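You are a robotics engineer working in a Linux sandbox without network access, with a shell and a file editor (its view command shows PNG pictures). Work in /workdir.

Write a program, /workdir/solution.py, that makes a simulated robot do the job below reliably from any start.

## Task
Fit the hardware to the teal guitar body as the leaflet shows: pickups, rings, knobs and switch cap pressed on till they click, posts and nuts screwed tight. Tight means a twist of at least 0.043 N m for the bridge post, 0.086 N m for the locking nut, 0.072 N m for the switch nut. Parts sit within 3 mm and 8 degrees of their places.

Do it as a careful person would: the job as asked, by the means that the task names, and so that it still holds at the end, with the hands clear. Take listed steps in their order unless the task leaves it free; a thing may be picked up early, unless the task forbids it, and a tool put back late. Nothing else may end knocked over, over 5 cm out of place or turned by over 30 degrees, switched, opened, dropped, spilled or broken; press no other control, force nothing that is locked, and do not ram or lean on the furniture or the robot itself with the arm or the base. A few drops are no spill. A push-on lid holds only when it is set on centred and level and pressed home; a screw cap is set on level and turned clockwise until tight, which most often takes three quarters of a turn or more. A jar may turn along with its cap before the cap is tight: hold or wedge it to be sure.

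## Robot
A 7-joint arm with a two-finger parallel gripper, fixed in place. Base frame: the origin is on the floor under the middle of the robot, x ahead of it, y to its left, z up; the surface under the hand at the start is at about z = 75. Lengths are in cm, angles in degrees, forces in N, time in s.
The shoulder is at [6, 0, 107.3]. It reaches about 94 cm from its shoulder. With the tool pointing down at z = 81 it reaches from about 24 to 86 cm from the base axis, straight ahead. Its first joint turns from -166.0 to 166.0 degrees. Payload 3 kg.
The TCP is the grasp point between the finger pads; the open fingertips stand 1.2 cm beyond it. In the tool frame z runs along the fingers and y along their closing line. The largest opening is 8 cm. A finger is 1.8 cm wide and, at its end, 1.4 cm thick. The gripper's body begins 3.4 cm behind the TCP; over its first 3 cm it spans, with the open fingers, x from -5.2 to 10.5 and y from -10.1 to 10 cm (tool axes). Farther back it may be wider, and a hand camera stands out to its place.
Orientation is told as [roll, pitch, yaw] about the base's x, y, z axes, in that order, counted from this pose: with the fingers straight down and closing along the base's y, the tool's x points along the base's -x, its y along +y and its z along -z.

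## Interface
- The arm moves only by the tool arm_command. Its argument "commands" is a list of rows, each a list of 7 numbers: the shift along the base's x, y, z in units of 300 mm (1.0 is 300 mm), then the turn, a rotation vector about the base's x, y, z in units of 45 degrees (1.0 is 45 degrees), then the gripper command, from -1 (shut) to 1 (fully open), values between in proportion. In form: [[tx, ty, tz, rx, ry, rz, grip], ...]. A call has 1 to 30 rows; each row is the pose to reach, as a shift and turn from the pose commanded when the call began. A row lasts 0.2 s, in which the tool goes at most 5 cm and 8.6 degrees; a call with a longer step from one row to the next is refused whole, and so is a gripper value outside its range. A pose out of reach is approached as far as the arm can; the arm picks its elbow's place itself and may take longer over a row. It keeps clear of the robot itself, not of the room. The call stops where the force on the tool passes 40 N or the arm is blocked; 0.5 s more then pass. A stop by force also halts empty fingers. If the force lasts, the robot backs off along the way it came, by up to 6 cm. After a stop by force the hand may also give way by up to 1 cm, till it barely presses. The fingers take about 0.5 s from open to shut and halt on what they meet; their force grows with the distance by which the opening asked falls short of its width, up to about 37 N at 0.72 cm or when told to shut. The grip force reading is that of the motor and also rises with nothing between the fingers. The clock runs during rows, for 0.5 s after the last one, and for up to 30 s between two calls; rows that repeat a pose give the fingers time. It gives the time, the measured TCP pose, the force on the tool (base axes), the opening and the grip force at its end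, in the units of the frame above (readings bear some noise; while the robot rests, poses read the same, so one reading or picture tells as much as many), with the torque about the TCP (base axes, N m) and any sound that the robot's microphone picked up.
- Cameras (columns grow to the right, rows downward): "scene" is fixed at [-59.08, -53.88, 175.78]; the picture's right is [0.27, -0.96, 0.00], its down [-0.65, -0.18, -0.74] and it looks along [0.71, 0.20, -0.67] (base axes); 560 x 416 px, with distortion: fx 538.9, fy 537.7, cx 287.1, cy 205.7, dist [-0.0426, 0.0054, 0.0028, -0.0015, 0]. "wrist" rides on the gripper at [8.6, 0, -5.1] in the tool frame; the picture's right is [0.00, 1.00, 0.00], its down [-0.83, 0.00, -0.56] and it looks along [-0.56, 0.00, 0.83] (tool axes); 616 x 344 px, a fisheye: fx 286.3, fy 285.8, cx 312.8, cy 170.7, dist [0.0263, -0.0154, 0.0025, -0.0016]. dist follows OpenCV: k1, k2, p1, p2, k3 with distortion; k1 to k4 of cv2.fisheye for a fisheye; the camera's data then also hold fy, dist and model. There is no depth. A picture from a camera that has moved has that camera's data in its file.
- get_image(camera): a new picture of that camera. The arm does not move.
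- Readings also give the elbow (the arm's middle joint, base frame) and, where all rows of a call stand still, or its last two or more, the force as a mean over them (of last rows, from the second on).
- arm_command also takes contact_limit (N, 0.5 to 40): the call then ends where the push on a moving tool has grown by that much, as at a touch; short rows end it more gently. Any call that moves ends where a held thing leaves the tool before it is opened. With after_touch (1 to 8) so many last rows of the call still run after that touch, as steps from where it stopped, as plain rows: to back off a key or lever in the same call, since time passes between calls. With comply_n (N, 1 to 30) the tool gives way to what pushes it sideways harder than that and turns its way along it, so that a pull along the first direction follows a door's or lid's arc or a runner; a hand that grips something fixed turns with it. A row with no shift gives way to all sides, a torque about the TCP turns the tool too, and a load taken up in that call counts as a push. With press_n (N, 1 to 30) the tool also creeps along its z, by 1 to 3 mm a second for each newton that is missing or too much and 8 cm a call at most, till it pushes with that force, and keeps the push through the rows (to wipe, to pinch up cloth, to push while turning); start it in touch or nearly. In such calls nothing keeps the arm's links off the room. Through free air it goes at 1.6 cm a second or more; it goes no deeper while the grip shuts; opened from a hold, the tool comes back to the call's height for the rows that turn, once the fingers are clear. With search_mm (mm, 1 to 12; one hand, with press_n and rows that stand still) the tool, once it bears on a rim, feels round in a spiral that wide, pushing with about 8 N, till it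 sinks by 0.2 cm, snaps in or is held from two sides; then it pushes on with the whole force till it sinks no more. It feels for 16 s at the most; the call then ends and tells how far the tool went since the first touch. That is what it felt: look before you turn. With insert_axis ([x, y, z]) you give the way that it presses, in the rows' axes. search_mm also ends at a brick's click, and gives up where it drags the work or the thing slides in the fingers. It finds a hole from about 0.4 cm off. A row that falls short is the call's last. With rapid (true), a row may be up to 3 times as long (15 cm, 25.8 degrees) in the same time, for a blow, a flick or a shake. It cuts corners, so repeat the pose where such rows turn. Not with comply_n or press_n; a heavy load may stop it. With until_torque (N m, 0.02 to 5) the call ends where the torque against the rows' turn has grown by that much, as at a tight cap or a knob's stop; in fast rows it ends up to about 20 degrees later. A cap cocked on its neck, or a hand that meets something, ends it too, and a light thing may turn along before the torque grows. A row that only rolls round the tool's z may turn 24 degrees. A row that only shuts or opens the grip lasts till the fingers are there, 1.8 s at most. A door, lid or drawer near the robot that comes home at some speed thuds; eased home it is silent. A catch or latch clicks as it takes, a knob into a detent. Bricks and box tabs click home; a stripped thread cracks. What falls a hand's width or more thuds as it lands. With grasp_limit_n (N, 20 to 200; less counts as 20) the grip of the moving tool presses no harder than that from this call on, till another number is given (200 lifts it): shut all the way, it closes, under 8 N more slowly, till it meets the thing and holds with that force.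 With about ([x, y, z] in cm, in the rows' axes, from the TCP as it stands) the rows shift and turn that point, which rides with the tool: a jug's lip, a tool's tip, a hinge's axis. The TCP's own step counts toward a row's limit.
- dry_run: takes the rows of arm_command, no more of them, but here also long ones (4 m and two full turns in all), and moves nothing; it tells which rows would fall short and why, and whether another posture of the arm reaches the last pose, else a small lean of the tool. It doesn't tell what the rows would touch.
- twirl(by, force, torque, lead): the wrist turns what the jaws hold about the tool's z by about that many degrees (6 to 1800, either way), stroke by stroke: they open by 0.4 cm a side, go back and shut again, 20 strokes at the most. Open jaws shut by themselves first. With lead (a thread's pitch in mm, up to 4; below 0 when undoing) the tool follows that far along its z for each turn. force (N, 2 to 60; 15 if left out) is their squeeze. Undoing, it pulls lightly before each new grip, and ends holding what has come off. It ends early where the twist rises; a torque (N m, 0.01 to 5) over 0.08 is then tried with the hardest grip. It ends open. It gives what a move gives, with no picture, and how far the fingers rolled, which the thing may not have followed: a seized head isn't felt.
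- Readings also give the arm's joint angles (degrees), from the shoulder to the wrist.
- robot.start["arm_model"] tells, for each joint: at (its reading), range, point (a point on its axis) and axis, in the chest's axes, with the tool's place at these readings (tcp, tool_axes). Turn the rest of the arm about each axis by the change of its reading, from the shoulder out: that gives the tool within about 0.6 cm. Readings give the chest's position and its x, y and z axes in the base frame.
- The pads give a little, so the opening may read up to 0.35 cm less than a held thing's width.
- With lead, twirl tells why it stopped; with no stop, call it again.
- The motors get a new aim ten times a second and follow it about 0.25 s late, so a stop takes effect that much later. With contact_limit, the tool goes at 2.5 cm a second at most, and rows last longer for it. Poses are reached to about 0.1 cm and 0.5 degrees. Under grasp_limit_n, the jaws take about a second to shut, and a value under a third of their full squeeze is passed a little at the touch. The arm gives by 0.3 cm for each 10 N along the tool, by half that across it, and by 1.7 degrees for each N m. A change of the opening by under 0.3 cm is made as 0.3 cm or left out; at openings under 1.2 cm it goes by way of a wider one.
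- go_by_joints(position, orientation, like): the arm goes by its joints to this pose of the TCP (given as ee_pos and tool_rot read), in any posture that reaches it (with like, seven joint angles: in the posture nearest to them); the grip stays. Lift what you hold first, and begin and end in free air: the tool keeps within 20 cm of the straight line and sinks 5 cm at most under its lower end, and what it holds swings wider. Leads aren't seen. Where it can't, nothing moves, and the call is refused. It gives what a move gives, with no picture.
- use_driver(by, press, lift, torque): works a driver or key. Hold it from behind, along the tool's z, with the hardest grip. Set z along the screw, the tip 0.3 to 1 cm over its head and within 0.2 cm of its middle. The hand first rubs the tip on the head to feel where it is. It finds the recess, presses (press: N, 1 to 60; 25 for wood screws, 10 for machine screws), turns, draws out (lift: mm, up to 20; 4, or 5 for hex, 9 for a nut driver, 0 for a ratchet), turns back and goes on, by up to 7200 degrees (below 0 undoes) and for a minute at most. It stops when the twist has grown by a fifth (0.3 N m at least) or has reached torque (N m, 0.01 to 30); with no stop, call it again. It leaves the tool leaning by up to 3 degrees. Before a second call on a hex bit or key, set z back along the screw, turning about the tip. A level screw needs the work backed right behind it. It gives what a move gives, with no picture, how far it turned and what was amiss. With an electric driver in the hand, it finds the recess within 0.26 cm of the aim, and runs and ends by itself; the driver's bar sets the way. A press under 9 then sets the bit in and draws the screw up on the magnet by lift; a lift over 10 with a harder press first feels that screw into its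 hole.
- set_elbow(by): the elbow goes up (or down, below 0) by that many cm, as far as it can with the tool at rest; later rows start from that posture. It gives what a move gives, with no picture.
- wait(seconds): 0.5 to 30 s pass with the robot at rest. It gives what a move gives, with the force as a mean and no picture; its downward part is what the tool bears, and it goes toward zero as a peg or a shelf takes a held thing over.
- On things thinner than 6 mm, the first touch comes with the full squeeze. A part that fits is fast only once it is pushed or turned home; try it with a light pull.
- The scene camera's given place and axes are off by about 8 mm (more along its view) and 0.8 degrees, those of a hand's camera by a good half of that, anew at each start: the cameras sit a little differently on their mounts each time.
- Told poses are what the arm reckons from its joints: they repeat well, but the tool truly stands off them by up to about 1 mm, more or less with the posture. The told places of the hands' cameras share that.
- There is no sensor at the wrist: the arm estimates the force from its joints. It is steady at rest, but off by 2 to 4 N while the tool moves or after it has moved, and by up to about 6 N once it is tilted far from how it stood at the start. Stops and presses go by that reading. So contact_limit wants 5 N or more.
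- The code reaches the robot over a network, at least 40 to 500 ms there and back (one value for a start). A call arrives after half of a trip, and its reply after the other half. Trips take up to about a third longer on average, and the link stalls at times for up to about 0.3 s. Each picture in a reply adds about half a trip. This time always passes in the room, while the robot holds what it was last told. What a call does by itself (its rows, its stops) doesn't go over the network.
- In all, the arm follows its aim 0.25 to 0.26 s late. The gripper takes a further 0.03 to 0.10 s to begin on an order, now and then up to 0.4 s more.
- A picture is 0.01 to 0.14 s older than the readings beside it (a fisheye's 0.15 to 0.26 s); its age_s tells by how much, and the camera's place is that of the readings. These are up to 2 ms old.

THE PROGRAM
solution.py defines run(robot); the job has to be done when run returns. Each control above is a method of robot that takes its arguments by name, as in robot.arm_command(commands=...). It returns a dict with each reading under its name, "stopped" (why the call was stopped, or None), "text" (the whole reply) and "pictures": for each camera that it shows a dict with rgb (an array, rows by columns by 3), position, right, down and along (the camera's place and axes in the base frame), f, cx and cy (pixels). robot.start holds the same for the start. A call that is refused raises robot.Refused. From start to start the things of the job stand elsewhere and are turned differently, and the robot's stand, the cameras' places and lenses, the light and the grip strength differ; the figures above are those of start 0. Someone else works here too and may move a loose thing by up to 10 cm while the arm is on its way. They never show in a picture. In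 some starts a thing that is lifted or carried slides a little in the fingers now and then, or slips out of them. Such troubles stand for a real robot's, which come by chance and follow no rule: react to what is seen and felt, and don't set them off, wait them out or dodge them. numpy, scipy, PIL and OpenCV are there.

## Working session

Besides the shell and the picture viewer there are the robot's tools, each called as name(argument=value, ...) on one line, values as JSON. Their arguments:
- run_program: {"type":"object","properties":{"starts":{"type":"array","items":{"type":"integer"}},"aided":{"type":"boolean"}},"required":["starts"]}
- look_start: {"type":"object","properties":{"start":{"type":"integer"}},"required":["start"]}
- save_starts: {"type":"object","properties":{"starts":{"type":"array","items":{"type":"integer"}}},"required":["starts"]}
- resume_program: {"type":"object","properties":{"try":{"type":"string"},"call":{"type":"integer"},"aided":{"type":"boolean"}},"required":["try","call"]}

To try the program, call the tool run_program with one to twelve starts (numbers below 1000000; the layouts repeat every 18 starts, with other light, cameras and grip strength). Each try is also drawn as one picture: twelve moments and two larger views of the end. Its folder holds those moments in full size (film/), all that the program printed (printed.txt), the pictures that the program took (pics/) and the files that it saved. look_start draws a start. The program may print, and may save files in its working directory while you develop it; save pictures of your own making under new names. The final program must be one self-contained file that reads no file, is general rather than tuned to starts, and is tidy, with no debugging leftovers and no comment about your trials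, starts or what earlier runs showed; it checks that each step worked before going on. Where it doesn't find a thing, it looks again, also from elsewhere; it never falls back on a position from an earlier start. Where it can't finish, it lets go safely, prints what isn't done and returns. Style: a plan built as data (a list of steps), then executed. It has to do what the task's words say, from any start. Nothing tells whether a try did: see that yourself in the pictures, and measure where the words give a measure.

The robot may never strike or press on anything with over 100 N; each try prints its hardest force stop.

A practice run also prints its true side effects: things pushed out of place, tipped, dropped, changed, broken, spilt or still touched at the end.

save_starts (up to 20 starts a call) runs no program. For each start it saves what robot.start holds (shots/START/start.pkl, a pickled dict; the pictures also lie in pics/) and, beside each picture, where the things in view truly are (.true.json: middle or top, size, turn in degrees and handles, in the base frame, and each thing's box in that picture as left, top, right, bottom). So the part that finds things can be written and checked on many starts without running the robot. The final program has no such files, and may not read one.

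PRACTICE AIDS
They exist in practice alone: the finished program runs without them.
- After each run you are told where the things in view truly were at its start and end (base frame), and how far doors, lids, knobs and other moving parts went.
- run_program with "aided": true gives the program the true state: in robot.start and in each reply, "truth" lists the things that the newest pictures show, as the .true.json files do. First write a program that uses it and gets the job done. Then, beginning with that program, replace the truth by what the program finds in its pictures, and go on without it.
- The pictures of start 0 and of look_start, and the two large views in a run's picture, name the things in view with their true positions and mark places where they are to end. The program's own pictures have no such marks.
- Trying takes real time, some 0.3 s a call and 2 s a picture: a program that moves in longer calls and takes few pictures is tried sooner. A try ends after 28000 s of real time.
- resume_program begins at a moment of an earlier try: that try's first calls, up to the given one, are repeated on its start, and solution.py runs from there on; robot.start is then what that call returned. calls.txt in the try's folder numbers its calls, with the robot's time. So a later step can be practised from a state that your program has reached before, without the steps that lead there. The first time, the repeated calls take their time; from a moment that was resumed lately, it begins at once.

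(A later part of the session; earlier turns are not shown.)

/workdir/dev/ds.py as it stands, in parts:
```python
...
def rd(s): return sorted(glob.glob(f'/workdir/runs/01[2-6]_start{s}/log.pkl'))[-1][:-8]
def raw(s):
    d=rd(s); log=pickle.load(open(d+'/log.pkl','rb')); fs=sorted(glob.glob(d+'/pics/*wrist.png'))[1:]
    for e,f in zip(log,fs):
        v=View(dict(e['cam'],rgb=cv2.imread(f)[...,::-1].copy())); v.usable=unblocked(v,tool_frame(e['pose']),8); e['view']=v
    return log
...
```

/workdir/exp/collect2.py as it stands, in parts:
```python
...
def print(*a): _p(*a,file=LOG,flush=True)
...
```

```bash
cd /workdir && cat src/35_relief.py src/40_shapes.py src/50_body.py src/55_bench.py
```

```text
# ---------------------------------------------------------------- keeping clear of things

class Relief:
    """The height of what stands on the table, on a grid in a level frame."""
    CELL = 0.2
    CORNER = np.array([-75.0, -45.0])
    SHAPE = (425, 750)

    def __init__(self, frame, floor):
        self.frame, self.floor = frame, floor
        self.heights = np.full(self.SHAPE, floor, np.float32)
        self.grown = {}

    def cells(self, points):
        cells = np.rint((self.frame.local(points)[..., :2] - self.CORNER) / self.CELL).astype(int)
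        return np.clip(cells[..., 1], 0, self.SHAPE[0] - 1), np.clip(cells[..., 0], 0, self.SHAPE[1] - 1)

    def add_prism(self, outline):
        mask = np.zeros(self.SHAPE, np.uint8)
        cv2.fillPoly(mask, [np.stack(self.cells(outline)[::-1], -1).astype(np.int32)], 1)
        np.maximum(self.heights, mask * np.float32(outline[:, 2].max()), out=self.heights)

    def add_points(self, points):
        np.maximum.at(self.heights, self.cells(points), points[:, 2])

    def height(self, points, margin=0.0):
        """The highest thing within a margin of each point."""
        size = 2 * int(round(margin / self.CELL)) + 1
        if size not in self.grown:
            self.grown[size] = cv2.dilate(self.heights, cv2.getStructuringElement(cv2.MORPH_ELLIPSE, (size, size)))
        return self.grown[size][self.cells(points)]

    def gap(self, points, margin=0.0):
        """How far a set of points stays above everything."""
        return (points[..., 2] - self.height(points, margin)).min(-1)


def route(arm, goal, relief, load, extra_height):
    """A clear way to above a pose, as low as may be: the pose to rise to, then the postures to swing through."""
    hand = np.vstack([PALM_POINTS, finger_points(arm.opening)[::3]] + ([] if load is None else [load]))

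    def clear(start, end):
        for t in np.linspace(0, 1, 3 + int(np.abs(end - start).max() / 5)):
            points = arm.forward(start + (end - start) * t)[0](hand)
            if min(relief.gap(points, 1.4) - 1.0, points[:, 2].min() - relief.floor - 4.5) < extra_height:
                return False
        return True

    def risen(pose):
        tool, points, axes = arm.forward(arm.joints)
        jacobian = np.c_[np.cross(axes, tool.p - points), 30 * axes].T
        wanted = np.r_[pose[:3] - arm.pose[:3], 0, 0, 0]
        return arm.joints + np.degrees(jacobian.T @ np.linalg.solve(jacobian @ jacobian.T + 4 * np.eye(6), wanted))

    for height in np.arange(min(arm.pose[2], goal[2]), relief.floor + 40):
        first, last = (np.r_[pose[:2], max(pose[2], height), pose[3:]] for pose in (arm.pose, goal))
        halfway = (first + last) / 2
        halfway[:3] = arm.shoulder + unit((halfway[:3] - arm.shoulder) * [1, 1, 0]) * 48
        halfway[2] = max(first[2], last[2])
        for poses in ([last], [halfway, last]):
            stops = [arm.posture(pose) for pose in poses]
            if all(stops):
                joints = [risen(first)] + [stop[1] for stop in stops]
                if all(clear(a, b) for a, b in zip(joints, joints[1:])):
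                    return first, stops
    raise Trouble("there is no clear way for the hand")


def travel(arm, goal, relief, load=None):
    """Takes the hand to a pose, over everything. load holds the points of what it carries."""
    for extra_height in (0, 2, 5):
        first, stops = route(arm, goal, relief, load, extra_height)
        if first[2] > arm.pose[2] + 0.1:
            arm.move(first, 1.5)
        elif first[2] > arm.pose[2] - 0.1:
            arm.stopped = None
        if not arm.stopped and all(arm.swing_to(*stop) for stop in stops):
            goal = np.r_[goal[:5], stops[-1][0][5]]
            if goal[2] > arm.pose[2] - 0.3 or arm.move(goal, 1.5):
                return goal
        if arm.stopped:
            break
    raise Trouble(f"the hand did not get there: {arm.stopped}")


def viewpoint(arm, lens, relief, target, distance, zenith, azimuth):
    """A pose from which the hand's camera sees the target from that side, or None.

    lens is a view whose frame is the camera's mount on the tool.
    """
    place = target + distance * turn(Z, azimuth) @ turn(Y, zenith) @ Z
    angles = grid((0, -20, 20), (-20, -10, 0, 10, 20, 30), azimuth + 180 + np.arange(-90, 91, 22.5))
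    axes = Rotation.from_euler("xyz", angles, degrees=True).as_matrix() @ FINGERS_DOWN
    tcps = place - axes @ lens.frame.p
    pixels = lens.project(np.einsum("nij,ni->nj", axes, target - tcps)) / lens.centre
    off = np.linalg.norm((pixels - [1, 0.8]) / [0.4, 0.45], axis=1)
    cost = off + np.abs(angles[:, :2]) @ [0.03, 0.02] + np.abs(wrap(angles[:, 2] - arm.pose[5])) / 150
    hand = np.vstack([PALM_POINTS, finger_points(arm.opening)])
    for i in np.argsort(cost):
        points = Frame(tcps[i], axes[i])(hand)
        if off[i] < 1 and relief.gap(points, 1.4) > 1.1 and points[:, 2].min() > relief.floor + 4.6:
            found = arm.posture(np.r_[tcps[i], angles[i]])
            if found and found[1][3] < 169:
                return found[0]
    return None


# ---------------------------------------------------------------- the shapes of the parts

AIR, CHROME, CREAM, MIRROR, BLACK, GOLD, ORANGE, INLAY, HOLE, PIP = range(10)


def bar(material, width, length, corner, low, high, x=0.0, y=0.0):
    return material, width, length, corner, low, high, x, y


def disc(material, diameter, low, high, x=0.0, y=0.0):
    return bar(material, diameter, diameter, diameter / 2, low, high, x, y)


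def spread_directions(count):
    z = 1 - (2 * np.arange(count) + 1) / count
    angle = np.arange(count) * np.pi * (3 - np.sqrt(5))
    return np.c_[np.sqrt(1 - z * z) * np.cos(angle), np.sqrt(1 - z * z) * np.sin(angle), z]


SIGHT_LINES = spread_directions(200)


class Shape:
    """A part built of upright bars and discs, each overwriting the earlier ones. Its origin is its middle, z is up.

    rests holds the directions of the part that can point up when it lies on a level top.
    """
    VOXEL = 0.05

    def __init__(self, name, size, rests, pieces):
        self.name, self.size, self.rests, self.pieces = name, np.array(size), unit(np.array(rests, float)), pieces
        self.round = size[0] == size[1]
        self.radius = np.linalg.norm(size) / 2
        self.pitch = 0.1 + 0.04 * self.radius

    def material(self, x, y, z):
        found = np.zeros(np.broadcast(x, y, z).shape, np.int8)
        z = z + self.size[2] / 2
        for material, width, length, corner, low, high, at_x, at_y in self.pieces:
            beyond = np.hypot(np.maximum(np.abs(x - at_x) - width / 2 + corner, 0),
                              np.maximum(np.abs(y - at_y) - length / 2 + corner, 0))
            found[(beyond <= corner + 1e-6) & (z >= low) & (z <= high)] = material
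        return found

    @functools.cache
    def skin(self, coarseness=1):
        """Spots of the surface: places, normals, materials, and the area that each shows along each sight line."""
        axes = [np.arange(-size / 2 - self.VOXEL / 2, size / 2 + self.VOXEL, self.VOXEL) for size in self.size]
        voxels = self.material(*np.ix_(*axes))
        faces = []
        for axis, sign in itertools.product(range(3), (1, -1)):
            index = np.nonzero((voxels != AIR) & (np.roll(voxels, -sign, axis) == AIR))
            normals = np.tile(sign * np.eye(3)[axis], (len(index[0]), 1))
            places = np.stack([values[i] for values, i in zip(axes, index)], -1) + normals * self.VOXEL / 2
            faces.append(np.c_[places, normals, voxels[index]])
        faces = np.vstack(faces)
        outward = (faces[:, :2] * faces[:, 3:5]).sum(1) >= 0
        keys = np.c_[np.floor(faces[:, :3] / (self.pitch * coarseness) + 1e-3), faces[:, 5:], outward]
        _, group, counts = np.unique(keys, axis=0, return_inverse=True, return_counts=True)
        sums = np.stack([np.bincount(group.ravel(), column) for column in faces.T], -1)
        places, normals = sums[:, :3] / counts[:, None], unit(sums[:, 3:6])
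        shown = np.tile(np.linalg.norm(sums[:, 3:6], axis=1) * self.VOXEL ** 2, (len(SIGHT_LINES), 1))
        for step in (0.15, 0.3, 0.5, 0.75, 1.0):
            ahead = places + 0.05 * normals + step * SIGHT_LINES[:, None]
            index = np.clip(np.rint((ahead + self.size / 2) / self.VOXEL + 0.5).astype(int), 0, np.array(voxels.shape) - 1)
            shown *= (voxels[tuple(np.moveaxis(index, -1, 0))] == AIR) | (SIGHT_LINES @ normals.T < 0.1)
        return (*(a.astype(np.float32) for a in (places, normals, shown)), np.rint(sums[:, 6] / counts).astype(int))

    @property
    def points(self):
        return self.skin()[0]


ENDS, SIDES = [Z, -Z], [X, -X]
POLES = [(x, y) for x in (-0.95, 0.95) for y in np.arange(-2.5, 2.6)]
POST = Shape("bridge post", (1.8, 1.8, 2.0), [Z, turn(Y, 37) @ Z, turn(Y, 125) @ Z], [
    disc(CHROME, 0.5, 0, 0.5), disc(CHROME, 1.8, 0.5, 1.0), disc(CHROME, 0.4, 1.0, 2.0)])
TAILPIECE = Shape("tailpiece", (1.8, 10.0, 1.1), ENDS + SIDES, [
    bar(CHROME, 1.8, 10, 0.9, 0, 1.05), bar(CHROME, 1.7, 9.9, 0.85, 1.05, 1.1),
    *(disc(HOLE, 0.6, 0, 1.1, 0, y) for y in (-4.1, 4.1))])
LOCKING_NUT = Shape("locking nut", (1.6, 1.6, 1.2), ENDS + [X], [
    disc(BLACK, 1.6, 0, 1.1), disc(BLACK, 1.4, 1.1, 1.2), disc(HOLE, 0.65, 0, 0.1)])
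BRIDGE = Shape("bridge", (1.3, 8.7, 1.3), ENDS + SIDES, [
    bar(CHROME, 1.3, 8.7, 0.65, 0, 0.9), bar(CHROME, 1.2, 8.6, 0.6, 0.9, 1.0), bar(BLACK, 0.85, 6.2, 0, 0.9, 1.0),
    *(disc(HOLE, 0.45, 0.9, 1.0, 0, y) for y in (-3.7, 3.7)),
    *(bar(PIP, 0.3, 0.85, 0, 1.0, 1.3, 0.2 * (i % 3 - 1), 1.04 * (i - 2.5)) for i in range(6))])
CHROME_PICKUP = Shape("chrome pickup", (3.8, 7.0, 2.2), ENDS + SIDES + [Y, -Y], [
    bar(CHROME, 3.8, 7, 0.3, 0, 2.15), bar(CHROME, 3.7, 6.9, 0.3, 2.15, 2.2),
    *(disc(HOLE, 0.5, 2.1, 2.2, *pole) for pole in POLES)])
BLACK_PICKUP = Shape("black pickup", (3.8, 7.0, 2.2), ENDS + SIDES + [Y, -Y], [
    bar(BLACK, 3.8, 7, 0.3, 0, 1.0), *(bar(BLACK, 1.9, 6.9, 0.95, 1.0, 2.2, x) for x in (-0.95, 0.95)),
    *(disc(PIP, 0.5, 2.1, 2.2, *pole) for pole in POLES)])
RING = Shape("pickup ring", (4.6, 9.0, 0.7), [Z], [bar(CREAM, 4.6, 9, 0.2, 0, 0.7), bar(AIR, 3.9, 7.1, 0.3, 0, 0.7)])
PLATE = Shape("switch plate", (3.4, 3.4, 0.2), [Z], [disc(CREAM, 3.4, 0, 0.2), disc(AIR, 1.3, 0, 0.2)])
SWITCH_NUT = Shape("switch nut", (1.8, 1.8, 0.7), [Z, X], [disc(CHROME, 1.8, 0, 0.7), disc(AIR, 1.3, 0, 0.7)])
CAP = Shape("switch cap", (1.1, 1.1, 1.6), [Z, turn(Y, 90) @ Z], [
    *(disc(ORANGE, np.interp(z, (0, 0.7, 1.25, 1.45, 1.55), (0.8, 1.08, 1.1, 0.95, 0.7)), z, z + 0.05)
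      for z in np.arange(0, 1.6, 0.05)), disc(HOLE, 0.4, 0, 0.1)])
KNOB = Shape("knob", (2.5, 2.5, 1.4), ENDS + [X], [
    disc(GOLD, 2.5, 0, 1.2), disc(GOLD, 2.3, 1.2, 1.4), disc(INLAY, 1.6, 1.3, 1.4), disc(HOLE, 0.6, 0, 0.1)])


# ---------------------------------------------------------------- the body, and the hand's camera checked against it

TABLE_ABOUT = 75.0
BODY_THICKNESS = 4.2
BODY_OUTLINE = np.array([
    (-12.8, 13.9), (-16.4, 11.8), (-18.6, 8.6), (-19.1, 5.8), (-17.4, 0.2), (-19.4, -5.8), (-18.6, -9.8),
    (-15.6, -12.9), (-10, -14.3), (-2.8, -13), (2, -10.4), (5.4, -9.5), (8.8, -10.5), (14.8, -12.3), (19.6, -11),
    (21.8, -7.4), (19.6, -2.9), (19.6, 2.9), (16.7, 5.8), (18.8, 10.2), (14, 11.3), (6, 9.6), (-3, 13.2), (-9, 14.5)])
BRIDGE_CAVITY, NECK_CAVITY = 1.0, 10.8
CAVITY = (4.09, 7.3, 0.0)
BETWEEN_CAVITIES = ((BRIDGE_CAVITY + NECK_CAVITY) / 2, 0, 0)


def tealness(rgb):
    rgb = rgb.astype(np.float32)
    return (rgb[..., 1] + rgb[..., 2] - 2 * rgb[..., 0]) / (rgb.sum(-1) + 13)


def body_template(yaw, cell):
    """Positive where the body's top is teal, negative in its cavities and round it."""
    size = int(54 / cell) | 1
    corners = np.array([(-1, -1), (1, -1), (1, 1), (-1, 1)]) / 2
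    holes = [corners * CAVITY[:2] + (x, 0) for x in (BRIDGE_CAVITY, NECK_CAVITY)] + [corners * (5, 5.7) + (17.1, 0)]
    image = np.zeros((size, size), np.float32)
    shapes = [(BODY_OUTLINE * 1.15, -0.7), (BODY_OUTLINE, 1)] + [(hole, -2) for hole in holes]
    for outline, value in shapes:
        cv2.fillPoly(image, [np.rint(outline @ turn(Z, yaw)[:2, :2].T / cell + size // 2).astype(np.int32)], value)
    return image / np.maximum(image, 0).sum()


def find_body(views, near=None):
    """The body's frame to about a centimetre, and the share of its top that shows there."""
    z = TABLE_ABOUT + BODY_THICKNESS
    if near is None:
        cell, xs, ys, yaws = 1.0, np.arange(-30, 125), np.arange(-110, 110), np.arange(0, 360, 5)
    else:
        cell, yaws = 0.25, near.yaw + np.arange(-8, 8.1)
        xs, ys = (np.arange(-33, 33, cell) + middle for middle in near.p[:2])
    points = np.stack(np.broadcast_arrays(xs[None], ys[:, None], z), -1)
    teal = np.max([sample((tealness(view.rgb) > 0.2) * view.usable, view.project(points)) for view in views], 0)
    best = (-1, None)
    for yaw in yaws:
        template = body_template(yaw, cell)
        _, share, _, (column, row) = cv2.minMaxLoc(cv2.matchTemplate(teal, template, cv2.TM_CCORR))
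        if share > best[0]:
            best = share, level_frame(*points[row + len(template) // 2, column + len(template) // 2], yaw)
    return best[1], best[0]


def rim_points(view, body, blocks):
    """Points where the teal ends round the cavities, with their outward normals.

    blocks holds for each cavity's x the boxes (width, length, height) that stand there.
    """
    spots = np.array([(side, t) for side in (-1, 1) for t in np.linspace(-0.83, 0.83, 14)] +
                     [(t, side) for side in (-1, 1) for t in np.linspace(-0.7, 0.7, 8)])
    outward = np.c_[np.trunc(spots), np.zeros(len(spots))]
    eye = body.local(view.frame.p)
    points = []
    for x, boxes in blocks.items():
        edges = np.array([np.c_[spots * (w / 2, l / 2) + (x, 0), np.full(len(spots), z)]
                          for w, l, h in boxes for z in (0, h)])
        on_top = eye + (edges - eye) * eye[2] / (eye[2] - edges[..., 2:])
        points.append(edges[(on_top * outward).sum(-1).argmax(0), np.arange(len(spots))])
    return np.vstack(points), np.tile(outward, (len(blocks), 1))


def teal_edges(view, points, outward, reach):
    """Where the picture turns teal, within reach pixels of these points: which are found, their pixels, normals."""
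    pixels = view.project(points)
    along = unit(view.project(points + 0.05 * np.cross(outward, Z)) - pixels)
    normal = along[:, ::-1] * [-1, 1]
    normal *= np.sign(((view.project(points + 0.05 * outward) - pixels) * normal).sum(1, keepdims=True))
    offsets = np.arange(-reach - 3, reach + 3.1, 0.5)
    across = pixels[:, None] + normal[:, None] * offsets[:, None]
    image = view.rgb.astype(np.float32)
    colours = np.mean([sample(image, across + along[:, None] * k) for k in range(-2, 3)], 0)
    teal = tealness(colours)
    rise = teal[:, 8:] - teal[:, :-8]
    found = (rise.max(1) > 0.35) & (sample(view.usable, across).min(1) > 0.99)
    index, rows = rise.argmax(1) + 4, np.arange(len(points))[:, None]
    for _ in range(2):
        found &= (index >= 6) & (index < len(offsets) - 6)
        index = np.clip(index, 6, len(offsets) - 7)
        window = colours[rows, index[:, None] + np.arange(-6, 7)]
        inner, step = window[:, :2].mean(1), window[:, -2:].mean(1) - window[:, :2].mean(1)
        share = np.einsum("nkc,nc->nk", window[:, 2:-2] - inner[:, None], step) / ((step ** 2).sum(1)[:, None] + 1)
        edge = offsets[index] + (4.5 - share.sum(1)) / 2
        index = np.rint((edge - offsets[0]) * 2).astype(int)
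    return found, pixels + normal * edge[:, None], normal


def fit_rims(views, body, blocks, calibrate=False):
    """Fits the body's frame to the rims; to calibrate, also its height and the error of the camera's mount.

    Gives the frame, the mount's error and how many rim points agree.
    """
    state = np.r_[body.p[:2], body.yaw, body.p[2], np.zeros(6)]
    free = 10 if calibrate else 3

    def unpack(values):
        x, y, yaw, z, *mount_error = np.r_[values, state[free:]]
        return level_frame(x, y, z, yaw), [view.corrected(np.array(mount_error)) for view in views]

    def errors(values):
        frame, cameras = unpack(values)
        return np.concatenate([((camera.project(frame(points)) - pixels) * normals).sum(1)
                               for camera, (points, pixels, normals) in zip(cameras, matches)])

    for round_, reach in enumerate((14, 12, 8, 4, 3, 3)):
        frame, cameras = unpack(state[:free])
        matches = []
        for camera in cameras:
            seen = find_body([camera], frame)[0] if calibrate and round_ == 0 else frame
            points, outward = rim_points(camera, seen, blocks)
            found, pixels, normals = teal_edges(camera, seen(points), outward @ seen.R.T, reach)
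            matches.append((points[found], pixels[found], normals[found]))
        if sum(len(points) for points, _, _ in matches) < 20:
            return body, state[4:], 0
        state[:free] = least_squares(errors, state[:free], loss="cauchy", f_scale=reach / 8).x
    return unpack(state[:free])[0], state[4:], int((np.abs(errors(state[:free])) < 0.6).sum())


# ---------------------------------------------------------------- the racks, the leaflet and the table's edge

RACK = np.array([16.4, 28.0])
RACK_HEIGHT = 1.1
LEAFLET = np.array([42.0, 30.0])
LEAFLET_LEAN = 30.0
CORNERS = np.array([(-1, -1), (1, -1), (1, 1), (-1, 1)]) / 2


def from_above(view, frame, xs, ys):
    """The picture laid out on a level plane: its colours, and where they are known."""
    points = frame(np.stack(np.broadcast_arrays(xs[None], ys[:, None], 0), -1))
    pixels = view.project(points)
    steep = unit(view.frame.p - points)[..., 2] > 0.45
    return sample(view.rgb, pixels).astype(np.float32), sample(view.usable, pixels) * steep > 0.99


def find_lines(views, frame, reach, lines, strength, cell):
    """The frame near this one in which the pictures show these edges best, and how plainly they do.

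    An edge is (the axis that it crosses, its middle, its length). strength(before, after) rates a step of colour.
    """
    xs, ys = (np.arange(-half, half, cell) for half in np.add(reach[:2], 3) + np.abs([
        middle + side * length / 2 * np.eye(2)[1 - axis] for axis, middle, length in lines for side in (1, -1)]).max(0))
    layers = [from_above(view, frame, xs, ys) for view in views]
    layers = [np.dstack([np.log(rgb + 10), known]).astype(np.float32) for rgb, known in layers]
    centre = np.array([len(xs), len(ys)]) / 2
    shifts = [np.arange(-half, half + 0.01, cell) for half in reach[:2]]

    def best_shift(yaw):
        warp = cv2.getRotationMatrix2D(centre, yaw, 1)
        turned = [cv2.warpAffine(layer, warp, (len(xs), len(ys))) for layer in layers]
        total = 0
        for axis in {line[0] for line in lines}:
            rated = 0
            for layer in turned:
                smooth = cv2.blur(layer, (1, 17) if axis == 0 else (17, 1))
                before, after = (np.roll(smooth, step, 1 - axis) for step in (1, -1))
                rated += strength(before[..., :3], after[..., :3]) * (before[..., 3] * after[..., 3] > 0.99)
            for _, middle, length in (line for line in lines if line[0] == axis):
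                summed = cv2.blur(rated, (1, int(length / cell))[::1 - 2 * axis]) * length
                places = np.stack(np.meshgrid(*shifts), -1) + middle - (xs[0], ys[0])
                total += sample(summed, places / cell)
        row, column = np.unravel_index(total.argmax(), total.shape)
        found = frame @ level_frame(0, 0, 0, yaw) @ Frame((shifts[0][column], shifts[1][row], 0))
        return total.max() / sum(line[2] for line in lines), yaw, found

    _, yaw, _ = max(best_shift(yaw) for yaw in np.arange(-reach[2], reach[2] + 0.1))
    plainness, _, found = max(best_shift(yaw + change) for change in np.arange(-0.6, 0.7, 0.3))
    return found, plainness


def colour_step(before, after):
    return np.minimum(np.linalg.norm(after - before, axis=-1) / 0.25, 1)


def end_of_wood(before, after):
    warmth = np.array([before[..., 0] - before[..., 2], after[..., 0] - after[..., 2]])
    return np.minimum(np.abs(warmth[0] - warmth[1]) / 0.35, 1) * (warmth.min(0) > -0.2)


def find_rack(views, body, side):
    """The top of the rack at the tail (side -1) or at the neck (side 1)."""
    lines = [(axis, sign * RACK / 2 * np.eye(2)[axis], RACK[1 - axis]) for axis in (0, 1) for sign in (1, -1)]
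    near = body @ Frame((33.5 * side, -1, RACK_HEIGHT - BODY_THICKNESS))
    return find_lines(views, near, (9, 9, 16), lines, colour_step, 0.12)


def find_table_edge(views, body):
    near = body @ Frame((0, 20, -BODY_THICKNESS))
    return find_lines(views, near, (0, 6, 6), [(1, (0, 0), 96)], end_of_wood, 0.25)


def find_leaflet(views, body):
    """The middle of the leaflet's lower edge, with y up the sheet."""
    near = body @ Frame((2, -17, -BODY_THICKNESS))
    foot, plainness = find_lines(views, near, (0, 4, 6), [(1, (0, 0), 44)], end_of_wood, 0.25)
    sheet = foot @ Frame(R=turn(Z, 180) @ turn(X, 90 - LEAFLET_LEAN))
    sides = [(0, (side * LEAFLET[0] / 2, 4), 7) for side in (1, -1)]
    return find_lines(views, sheet, (9, 0, 0), sides, end_of_wood, 0.25)[0], plainness
```

```bash
cd /workdir && cat exp/collect2.py exp/mech1.py exp/mech2.py dev/ds.py dev/v10.py dev/c1.py dev/v3.py dev/v5.py dev/lay.py; ls runs
```

```text
import pickle,time
OUT=np.array([(-12.8,13.9),(-16.4,11.8),(-18.6,8.6),(-19.1,5.8),(-17.4,0.2),(-19.4,-5.8),(-18.6,-9.8),(-15.6,-12.9),(-10,-14.3),(-2.8,-13),(2,-10.4),(5.4,-9.5),(8.8,-10.5),(14.8,-12.3),(19.6,-11),(21.8,-7.4),(19.3,2.85),(16.7,5.8),(18.8,10.2),(14,11.3),(6,9.6),(-3,13.2),(-9,14.5)])
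_p=print
def print(*a): _p(*a,file=LOG,flush=True)
def run(robot):
    global LOG; LOG=open('log.txt','w'); key=KEY.get(robot.start["ee_pos"][0],0); full=key in (10,12,15,17)
    arm=Arm(robot); T=robot.start['truth']; log=[]
    b=[t for t in T if 'body' in t['name']][0]; yaw=b['yaw']+180
    B=level_frame(*b['centre'][:2],79.2,yaw)@Frame((-1.15,-.1,0))
    rel=Relief(B,75.)
    rel.add_prism(B(np.c_[OUT,np.full(len(OUT),2.4)]))
    rel.add_points(B(grid(np.arange(-26,32,.15),[-16],[-4.2])[:,None]+np.arange(0,31,.25)[:,None]*[0,-.5,.866]).reshape(-1,3))
    rel.add_prism(B(np.array([(-70,-31,90),(70,-31,90),(70,-44,90),(-70,-44,90)])))
    lens=View(robot.start['pictures']['wrist']); lens=lens.moved(arm.tool.inverse@lens.frame)
    seen={}; cal=[]
    def look(label,P,dist,zen,az,alts=(0,)):
        for d in alts:
            pose=viewpoint(arm,lens,rel,np.array(P,float),dist,zen,az+d)
            if pose is not None: break
        else:
            print('no view',label); return
        t0=time.time(); pose=travel(arm,pose,rel); ok=1
        if not ok or np.abs(arm.pose-pose).max()>1: print('SHORT',label,pose.round(1),arm.pose,arm.stopped,arm.reply['joint angles'])
        r=robot.get_image(camera='wrist'); p=dict(r['pictures']['wrist']); p.pop('rgb')
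        v=View(r['pictures']['wrist']); v.usable=unblocked(v,arm.tool,arm.opening); cal.append(v)
        log.append(dict(label=label,P=np.array(P),pose=arm.pose.copy(),joints=arm.reply['joint angles'],cam=p,truth=r['truth'],t=arm.reply['t']))
        for t in r['truth']:
            L=seen.setdefault(t['name'],[])
            if not any(np.linalg.norm(np.subtract(u['centre'],t['centre']))<.6 for u in L): L.append(t)
    A=(0,30,-30,60,-60)
    look('top',B((0,0,0)),32,15,yaw+90,A)
    for dist,zen,az in ((16,30,10),(17,0,10),(22,30,90),(17,0,180),(16,30,180)): look('cal',B((5.9,0,0)),dist,zen,yaw+az,A)
    look('leaflet',B((2,-22,5)),26,50,yaw+90,A)
    for t in T: seen.setdefault(t['name'],[]); seen[t['name']]+=[t]*(not any(u['centre']==t['centre'] for u in seen[t['name']]))
    for sx in (1,-1) if full else ():
        for x,y,az in ((27,-11,90),(40,-11,90+sx*-45),(42,0,90-sx*90),(40,11,90),(27,11,90+sx*45),(30,0,90)):
            look('survey',B((sx*x-(sx<0)*-2,y,-3.2)),23,18,yaw+az,A)
    parts=[t for n,L in seen.items() for t in L if 'body' not in n and 'rack' not in n and 'leaflet' not in n]
    parts.sort(key=lambda t:B.local(t['centre'])[0])
    for i,t in enumerate(parts if full else []):
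        bear=heading(np.array(t['centre'])-arm.shoulder)
        for az in (90,210,330)[::1 if i%2 else -1]:
            look(t['name'],t['centre'],15 if max(t['size'])<4 else 17,30,bear+az,A)
    print({n:len(L) for n,L in seen.items()},arm.reply['t'])
    if full: pickle.dump(log,open('log.pkl','wb'))
    b,m,n=fit_rims(cal[1:6],find_body(cal[:1],B)[0],BL,True)
    Mech(arm,rel,lens,b,m,seen).go(KEY.get(robot.start["ee_pos"][0],0))
BL={x:[CAVITY] for x in (BRIDGE_CAVITY,NECK_CAVITY)}
KEY={44.79: 0, 48.17: 1, 4.74: 2, 43.64: 3, 36.92: 4, 42.05: 5, 45.4: 6, 47.78: 7, 37.25: 8, 30.84: 9, 51.71: 10, 33.85: 11, 26.89: 12, 39.88: 13, 37.73: 14, 28.81: 15, 42.41: 16, 52.03: 17}

def short(r): return '%s F%s w%s J%s | '%(r['ee_pos'],np.round(r.get('mean force',r['ft_force']),1),r['grip_width'],np.round(r['joint angles']).astype(int))+' | '.join(l[:60] for l in r['text'].split('\n') if l.startswith(('stopped','heard','the tool','fingers','strokes')))
def short0(r): return ' | '.join(l.replace('the commanded pose','cp').replace('the force on the tool','F')[:75] for l in r['text'].split('\n') if not l.startswith(('elbow','chest','ft_force','grip_force','stops so'))).replace(', ',',')
class Mech:
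    def __init__(s,arm,rel,lens,b,m,seen): s.a=arm; s.rel=rel; s.lens=lens; s.b=b; s.m=m; s.N=seen
    def P(s,tag): print(tag,short(s.a.reply))
    def travel(s,pose):
        pose=np.array(pose,float); pose=travel(s.a,np.r_[pose[:2],max(pose[2],0),pose[3:]],s.rel,np.array([[0,0,1.6]])); s.a.settle(pose)
        if np.abs(s.a.pose-pose).max()>.3: s.P('SHORT %s'%pose.round(2))
        return pose
    def track(s):
        s.travel(viewpoint(s.a,s.lens,s.rel,s.b((3,0,0)),17,25,s.b.yaw+100)); r=s.a.robot.get_image(camera='wrist')
        v=View(r['pictures']['wrist']).corrected(s.m); v.usable=unblocked(v,s.a.tool,s.a.opening)
        b,_,n=fit_rims([v],s.b,BL); print('track',s.b.local(b.p).round(2),round(b.yaw-s.b.yaw,2),n); s.b=b
    def truth(s,name,near):
        r=s.a.robot.get_image(camera='wrist'); L=[t for t in r['truth'] if t['name']==name]
        t=min(L,key=lambda t:np.linalg.norm(np.subtract(t['centre'],near))) if L else None
        if t: print('  TRUE',name,t['centre'],t['yaw'],t['tilt'],t['foot_top_z'],'in body',s.b.local(t['centre']).round(2))
        return t
    def pick(s,name,i,w,tip,yaw=None,centre=True):
        t=s.N[name][i]; a=s.a; a.jaws(w+1.6)
        for _ in range(2):
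            y=t['yaw']+90 if yaw is None else yaw; bear=heading(np.array(t['centre'])); y=bear+wrap(y-bear,180)
            s.travel([*t['centre'][:2],t['foot_top_z'][0]+tip+1.2+3,0,0,y]); u=s.truth(name,t['centre']) or t
            if u['centre']==t['centre']: break
            t=u
        pose=shifted(a.pose,-3*Z); pose[:2]=t['centre'][:2]
        a.move(pose,.6,contact_limit=6); a.settle(pose)
        if yaw is not None and centre:
            a.jaws(0,grasp_limit_n=20); a.jaws(w+1.2); pose[5]+=90; a.move(pose); a.settle(pose)
        a.jaws(0,grasp_limit_n=200); a.rest(); s.P('pick '+name); s.h=a.pose[2]-t['foot_top_z'][0]; s.w=w; s.name=name
    def over(s,x,y,z,yaw):
        s.S=s.b((x,y,z)); s.travel([*s.b((x,y,z+s.h+.3)),0,0,yaw]); s.P('over')
    def down(s,d,step=.1):
        s.a.move(shifted(s.a.pose,-d*Z),step,contact_limit=5); s.P('down h=%.2f'%s.hh())
    def hh(s): return s.a.pose[2]-s.h-s.b.p[2]
    def still(s,**k): s.a.rest(3,**k); s.P('%s h=%.2f'%(k,s.hh()))
    def press(s,seq=(10,14,18,22,26,30),**k):
        s.a.sounds=[]
        for f in seq:
            s.still(press_n=f,**k)
            if s.a.sounds or s.a.stopped: break
    def twirl(s,**k):
        s.a.note(s.a.robot.twirl(**k)); s.a.opening=s.a.width; s.P('twirl %s h=%.2f'%(k,s.hh())); return s.a.stopped
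    def screw(s,torque,lead,strip=()):
        for i in range(5):
            if s.twirl(by=720,force=15,torque=torque,lead=lead): break
        for q in strip:
            s.twirl(by=60,force=40,torque=q,lead=lead)
            if 'crack' in s.a.reply['text']: break
    def pull(s):
        a=s.a; p=a.pose.copy(); a.jaws(0); a.rest(3); s.P('before pull'); a.move(shifted(a.pose,.6*Z),.1,contact_limit=5); a.rest(3); s.P('pull'); a.move(p,.2)
    def out(s):
        s.a.jaws(s.w+.8); s.a.move(shifted(s.a.pose,6*Z),1.5); s.truth(s.name,s.S)
    def tail(s):
        s.track(); s.pick('tailpiece',0,1.8,.2); s.over(-8.6,0,2.2,s.b.yaw-90); s.down(2.4)
        if s.hh()>.8: s.still(press_n=5,search_mm=3)
        s.out()
    def lock(s,i,y,strip=(),search=False):
        s.track(); s.pick('locking nut',i,1.6,.3,0); s.over(-8.6,y,2.2,s.b.yaw-45); s.down(1.5)
        if search: s.still(press_n=5,search_mm=2)
        s.screw(.12,.8,strip); s.out()
    def post(s,i,y,strip=()):
        s.track(); s.pick('bridge post',i,1.8,.3,0); s.over(-3.8,y,.55,s.b.yaw-45); s.down(1.)
        if s.hh()>.42: s.still(press_n=5,search_mm=3)
        s.screw(.085,.5,strip); s.out()
    def pickup(s,name,x,**k):
        s.track(); s.pick(name,0,3.8,1.6); s.over(x,0,0,s.b.yaw-90); s.down(1.7); s.press(**k); s.pull(); s.out()
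    def probe(s,x,y,z,depth,offs,yaw):
        for o in offs:
            p=np.r_[s.b((x+o,y,z+s.h+.25)),0,0,yaw]; s.a.move(np.r_[s.a.pose[:2],p[2:5],s.a.pose[5]],.2); p[5]=s.a.pose[5]; s.a.move(p); s.a.settle(p)
            s.a.move(shifted(p,-depth*Z),.05,contact_limit=5); s.still(press_n=4); print('   ^ offset',o,'lateral',s.b.local(s.a.pose[:3])[:2].round(2)-[x,y])
    def go(s,k):
        print('EXP',k); Y=s.b.yaw
        if k==5:
            s.tail(); s.lock(0,4.1)
            s.track(); s.pick('locking nut',1,1.6,.3,0); s.over(-8.6,-4.1,2.2,Y-90); s.probe(-8.6,-4.1,2.2,.8,(.5,.35,.25,.18,.1,0),Y-90)
        if k==3:
            s.track(); s.pick('bridge post',0,1.8,.3,0); s.over(-3.8,3.7,.55,Y-90); s.probe(-3.8,3.7,.55,.8,(.4,.3,.2,.15,.1,0),Y-90); s.screw(.085,.5,(.1,.13,.16,.2,.3)); s.out()
        if k in (0,13):
            s.track(); s.pick('switch plate',0,3.4,-.15,0); s.over(15,-8.4,2.3,Y-90); s.down(2.7,.15); s.out()
            s.track(); s.pick('switch nut',0,1.8,.15,Y-90+90,False); s.over(15,-8.4,2.3,Y-90); s.down(2.5,.15); s.probe(15,-8.4,.9,.8,(.25,.15,0),Y-90)
            s.screw(.11,1); s.out()
        if k in (9,16):
            s.pickup('chrome pickup',10.8); s.pickup('black pickup',1,comply_n=5) if k==9 else 0
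        if k==6:
            s.post(0,3.7); s.post(1,-3.7); s.track(); s.pick('bridge',0,1.3,.2); s.over(-3.8,0,2.2,Y-90); s.down(2.4)
            if s.hh()>1.5: s.still(press_n=5,search_mm=3)
            s.out()
def go(s,k):
    print('EXP',k); Y=s.b.yaw; a=s.a
    def pushtop(x,top,**kw):
        a.jaws(s.w+1); a.move(shifted(a.pose,2.5*Z),1.); s.truth(s.name,s.S); a.jaws(0); s.h=1.2+top
        s.down(2.5); s.press(**kw)
        if not a.sounds:
            for i in range(6):
                a.move(shifted(a.pose,-.06*Z)); a.rest(3); s.P('push h=%.2f'%s.hh())
                if a.sounds or a.reply.get('mean force',a.reply['ft_force'])[2]>36: break
        a.move(shifted(a.pose,6*Z),1.5); s.truth(s.name,s.S)
    if k in (16,9,3):
        for name,x in (('chrome pickup',10.8),('black pickup',1)):
            if s.N[name][0]['tilt']>3: continue
            s.track(); s.pick(name,0,3.8,1.15); s.over(x,0,0,s.b.yaw-90); s.down(1.7)
            if s.hh()>-.5: s.still(press_n=5,search_mm=3)
            a.sounds=[]
            if k!=9: s.press(comply_n=2)
            if not a.sounds: pushtop(x,2.2,**({'comply_n':2} if k!=3 else {}))
            else: s.pull(); s.out()
    if k==0:
        s.track(); s.pick('switch plate',0,3.4,-.15,0); s.over(15,-8.4,2.3,Y-90); s.down(2.7,.15); s.out()
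        s.track(); s.pick('switch nut',0,1.8,.05,Y-90+90,False); s.over(15,-8.4,2.3,Y-90); s.down(2.5,.15); s.still(press_n=5,search_mm=3)
        s.screw(.11,1); s.out()
Mech.go=go
import sys,glob,pickle,os; sys.path.insert(0,'/workdir')
from lib import *
np.set_printoptions(suppress=True,precision=2,linewidth=170)
def rd(s): return sorted(glob.glob(f'/workdir/runs/01[2-6]_start{s}/log.pkl'))[-1][:-8]
def raw(s):
    d=rd(s); log=pickle.load(open(d+'/log.pkl','rb')); fs=sorted(glob.glob(d+'/pics/*wrist.png'))[1:]
    for e,f in zip(log,fs):
        v=View(dict(e['cam'],rgb=cv2.imread(f)[...,::-1].copy())); v.usable=unblocked(v,tool_frame(e['pose']),8); e['view']=v
    return log
def truebody(T):
    b=[t for t in T if 'body' in t['name']][0]
    return level_frame(*b['centre'][:2],79.2,b['yaw']+180)@Frame((-1.15,-.1,0))
def load(s):
    log=raw(s); f=rd(s)+'/cal.pkl'
    if not os.path.exists(f):
        b0=find_body([log[0]['view']],truebody(log[0]['truth']))[0]
        b,m,n=fit_rims([e['view'] for e in log if e['label']=='cal'],b0,{x:[CAVITY] for x in (BRIDGE_CAVITY,NECK_CAVITY)},True)
        pickle.dump((b.p,b.R,m,n),open(f,'wb'))
    p,R,m,n=pickle.load(open(f,'rb'))
    for e in log: e['view']=e['view'].corrected(m)
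    return log,Frame(p,R)
from ds import *
import time
rows=[]; out={}
for s in range(18):
    log,B=load(s); vs=[e['view'] for e in log if e['label']=='survey']; top=[log[0]['view']]
    t=time.time(); E,p=find_table_edge(vs+top,B); L,q=find_leaflet(vs+top,B)
    T=[t for e in log for t in e['truth'] if 'leaf' in t['name']]
    print(s,B.local(E.p).round(2),round(wrap(E.yaw-B.yaw),1),round(p,2),'leaf',B.local(L.p).round(2),round(wrap(L.yaw-B.yaw-180),1),round(q,2),round(time.time()-t,1),[L.local(t['centre']).round(2) for t in T[:1]])
    R=[find_rack(V,B,side)[0] for side,V in ((-1,vs[6:]),(1,vs[:6]))]
    out[s]=[(f.p,f.R) for f in (E,L,*R)]
    if s%2==0:
        v=[e['view'] for e in log if e['label']=='leaflet'][0]; im=v.rgb.copy()
        for F,P in ((L,grid(np.arange(-21,21.1,1),[0],[0])),(L,grid([-21,21],np.arange(30),[0]))):
            for u in v.project(F(P)): cv2.circle(im,tuple(int(x) for x in np.rint(u)),1,(255,0,0),-1)
        rows.append(im)
pickle.dump(out,open('bench.pkl','wb'))
cv2.imwrite('/workdir/pics/tmp.png',np.vstack([np.hstack(rows[i:i+3]) for i in range(0,9,3)])[...,::-1])
from ds import *
BL={x:[CAVITY] for x in (BRIDGE_CAVITY,NECK_CAVITY)}
for s in range(18):
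    log=raw(s); p,R,m,n=pickle.load(open(rd(s)+'/cal.pkl','rb')); B=Frame(p,R); T=truebody(log[0]['truth'])
    print(s,T.local(B.p).round(2),round(wrap(B.yaw-T.yaw),2),m.round(2),n,end=' || ')
    cal=[e['view'] for e in log if e['label']=='cal']
    ex=[e['view'] for e in log if e['label'] in('top','survey','leaflet') and fit_rims([e['view'].corrected(m)],B,BL)[2]>50]
    b,m,n=fit_rims(cal+ex,B,BL,True)
    print(len(ex),T.local(b.p).round(2),round(wrap(b.yaw-T.yaw),2),m.round(2),n)
print([(e['pose'].round(0),B.local(e['view'].frame.p).round(0)) for e in log if e['label']=='cal'])
from ds import *
def crop(v,P,half,n=112):
    d=unit(P-v.frame.p); ex=unit(np.cross(d,Z)); ey=np.cross(d,ex); t=np.linspace(-half,half,n)
    im=sample(v.rgb,v.project(P+t[None,:,None]*ex+t[:,None,None]*ey)).astype('f4')
    return (255*np.clip(im/np.percentile(im,99.5),0,1)**.7).astype('u1')
if __name__=='__main__':
    name=sys.argv[1]; half=float(sys.argv[2]); out=[]
    for s in range(18):
        log,B=load(s)
        for e in log:
            if e['label']==name:
                t=min([t for t in e['truth'] if t['name']==name] or [dict(centre=e['P'],tilt=-1)],key=lambda t:np.linalg.norm(t['centre']-e['P']))
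                im=crop(e['view'],e['P'],half); cv2.putText(im,'%d:%d'%(s,t['tilt']),(2,10),0,.35,(255,255,0),1); out.append(im)
    c=15; out+=[out[0]*0]*(-len(out)%c)
    cv2.imwrite('/workdir/pics/tmp.png',np.vstack([np.hstack(out[i:i+c]) for i in range(0,len(out),c)])[...,::-1])
from ds import *
def feats(v):
    rgb=cv2.GaussianBlur(v.rgb.astype('f4'),(0,0),.8)
    r,g,b=np.moveaxis(rgb,-1,0)
    w=(r>1.12*g)&(r<1.8*g)&(b<.85*g)&(b>.3*g)&(g>25)&(v.usable>0)
    k=np.median((rgb/(g[...,None]+.1))[w],0)
    n=rgb/k; r,g,b=np.moveaxis(n,-1,0)
    I=(r+g)/2
    return (r-g)/(I+6),(b-I)/(I+6),I,k,np.median(I[w])
if __name__=='__main__':
    rows=[]
    for s,i in ((3,2),(10,8),(13,10),(5,0),(17,8),(4,2)):
        log,B=load(s); v=[e['view'] for e in log if e['label']=='survey'][i]
        red,blue,I,k,m=feats(v); print(s,k,m)
        f=lambda a,lo,hi: cv2.applyColorMap(np.clip((a-lo)/(hi-lo)*255,0,255).astype('u1'),cv2.COLORMAP_TURBO)
        rows.append(np.hstack([v.rgb[...,::-1],f(red,-.5,.5),f(blue,-1,1)])[:290])
    cv2.imwrite('/workdir/pics/tmp.png',np.vstack(rows))
import json,glob,numpy as np
def things(s):
    T=[]
    for f in sorted(glob.glob(f'shots/{s}/pics/*.true.json')):
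        d=json.load(open(f)); d=d if isinstance(d,list) else d.get('things',d)
        for t in d:
            if not any(u['name']==t['name'] and u['centre']==t['centre'] for u in T): T.append(t)
    return T
if __name__=='__main__':
  ab={'tailpiece':'T','bridge':'B','switch plate':'pl','bridge post':'p','locking nut':'n','chrome pickup':'CP','black pickup':'BP','pickup ring':'R','switch nut':'sn','switch cap':'cap','control knob':'k'}
  allp=[]
  for s in range(18):
    T=things(s); b=[t for t in T if 'body' in t['name']][0]; a=np.radians(b['yaw']+180); R=np.array([[np.cos(a),-np.sin(a)],[np.sin(a),np.cos(a)]]); B=np.array(b['centre'][:2])+R@[-1.15,-.1]
    o=[]
    for t in T:
        q=(np.array(t['centre'][:2])-B)@R
        if t['name'] in ab:
            allp.append(q)
            if t['tilt']>3: o.append(f"{ab[t['name']]}:{t['tilt']}")
        elif 'body' not in t['name']: o.append(f"[{t['name']} {q.round(1)} {t['size']} {(t['yaw']-b['yaw'])%180:.0f}]")
    print(s,B.round(0),b['yaw'],' '.join(o))
  allp=np.array(allp)
  for m in (allp[:,0]<0,allp[:,0]>0): print(allp[m].min(0),allp[m].max(0))
002_start3
003_start8
004_start8
005_start7
006_start13
006_start4
007_start9
008_start0
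009_start5
010_start15
010_start3
010_start8
011_start16
011_start3
011_start4
011_start5
011_start8
011_start9
012_start0
012_start13
013_start1
013_start10
013_start11
013_start14
013_start2
013_start3
013_start4
013_start5
013_start6
013_start7
013_start8
013_start9
014_start1
015_start0
015_start16
015_start3
015_start5
015_start6
015_start9
016_start10
016_start12
016_start15
016_start16
016_start17
016_start18
016_start3
016_start9
```

```bash
cd /workdir && ls runs/016_start10 runs/016_start10/pics | head -30; cd dev && python - <<'E'
from ds import *
for s in range(18):
    log=raw(s); print(s,rd(s),len(log),[e['label'][:6] for e in log[:20]].count('survey'), sorted({e['label'] for e in log}).__len__())
log=raw(10)
vs=[e['view'].rgb for e in log if e['label']=='survey']
cv2.imwrite('/workdir/pics/tmp.png',np.vstack([np.hstack(vs[i:i+3]) for i in range(0,12,3)])[...,::-1])
print(log[8]['truth'][:3])
E
```

```text
runs/016_start10:
cal.pkl
calls.txt
film
film.png
log.pkl
log.txt
pics
printed.txt
solution.py

runs/016_start10/pics:
000_scene.json
000_scene.png
000_wrist.json
000_wrist.png
002_wrist.json
002_wrist.png
005_wrist.json
005_wrist.png
007_wrist.json
007_wrist.png
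009_wrist.json
009_wrist.png
012_wrist.json
012_wrist.png
014_wrist.json
014_wrist.png
017_wrist.json
017_wrist.png
0 /workdir/runs/012_start0 67 12 15
1 /workdir/runs/013_start1 67 12 15
2 /workdir/runs/013_start2 67 12 15
3 /workdir/runs/015_start3 64 12 15
4 /workdir/runs/013_start4 64 12 15
5 /workdir/runs/013_start5 67 12 15
6 /workdir/runs/015_start6 64 12 15
7 /workdir/runs/013_start7 64 12 15
8 /workdir/runs/013_start8 64 12 15
9 /workdir/runs/015_start9 67 12 15
10 /workdir/runs/016_start10 64 12 15
11 /workdir/runs/013_start11 67 12 15
12 /workdir/runs/016_start12 64 12 15
13 /workdir/runs/012_start13 64 12 15
14 /workdir/runs/013_start14 64 12 15
15 /workdir/runs/016_start15 67 12 15
16 /workdir/runs/015_start16 64 12 15
17 /workdir/runs/016_start17 64 12 15
[{'name': 'teal guitar body', 'centre': [47.6, 12.5, 78.2], 'size': [41.4, 28.9, 6.5], 'yaw': -90.0, 'tilt': 0, 'foot_top_z': [75.0, 81.5]}, {'name': 'tailpiece', 'centre': [47.7, -11.2, 75.5], 'size': [1.8, 10.0, 1.1], 'yaw': 92.0, 'tilt': 0, 'foot_top_z': [75.0, 76.1]}, {'name': 'bridge', 'centre': [40.3, -29.7, 76.7], 'size': [1.3, 8.7, 1.3], 'yaw': 151.0, 'tilt': 15, 'foot_top_z': [75.0, 78.4]}]
```

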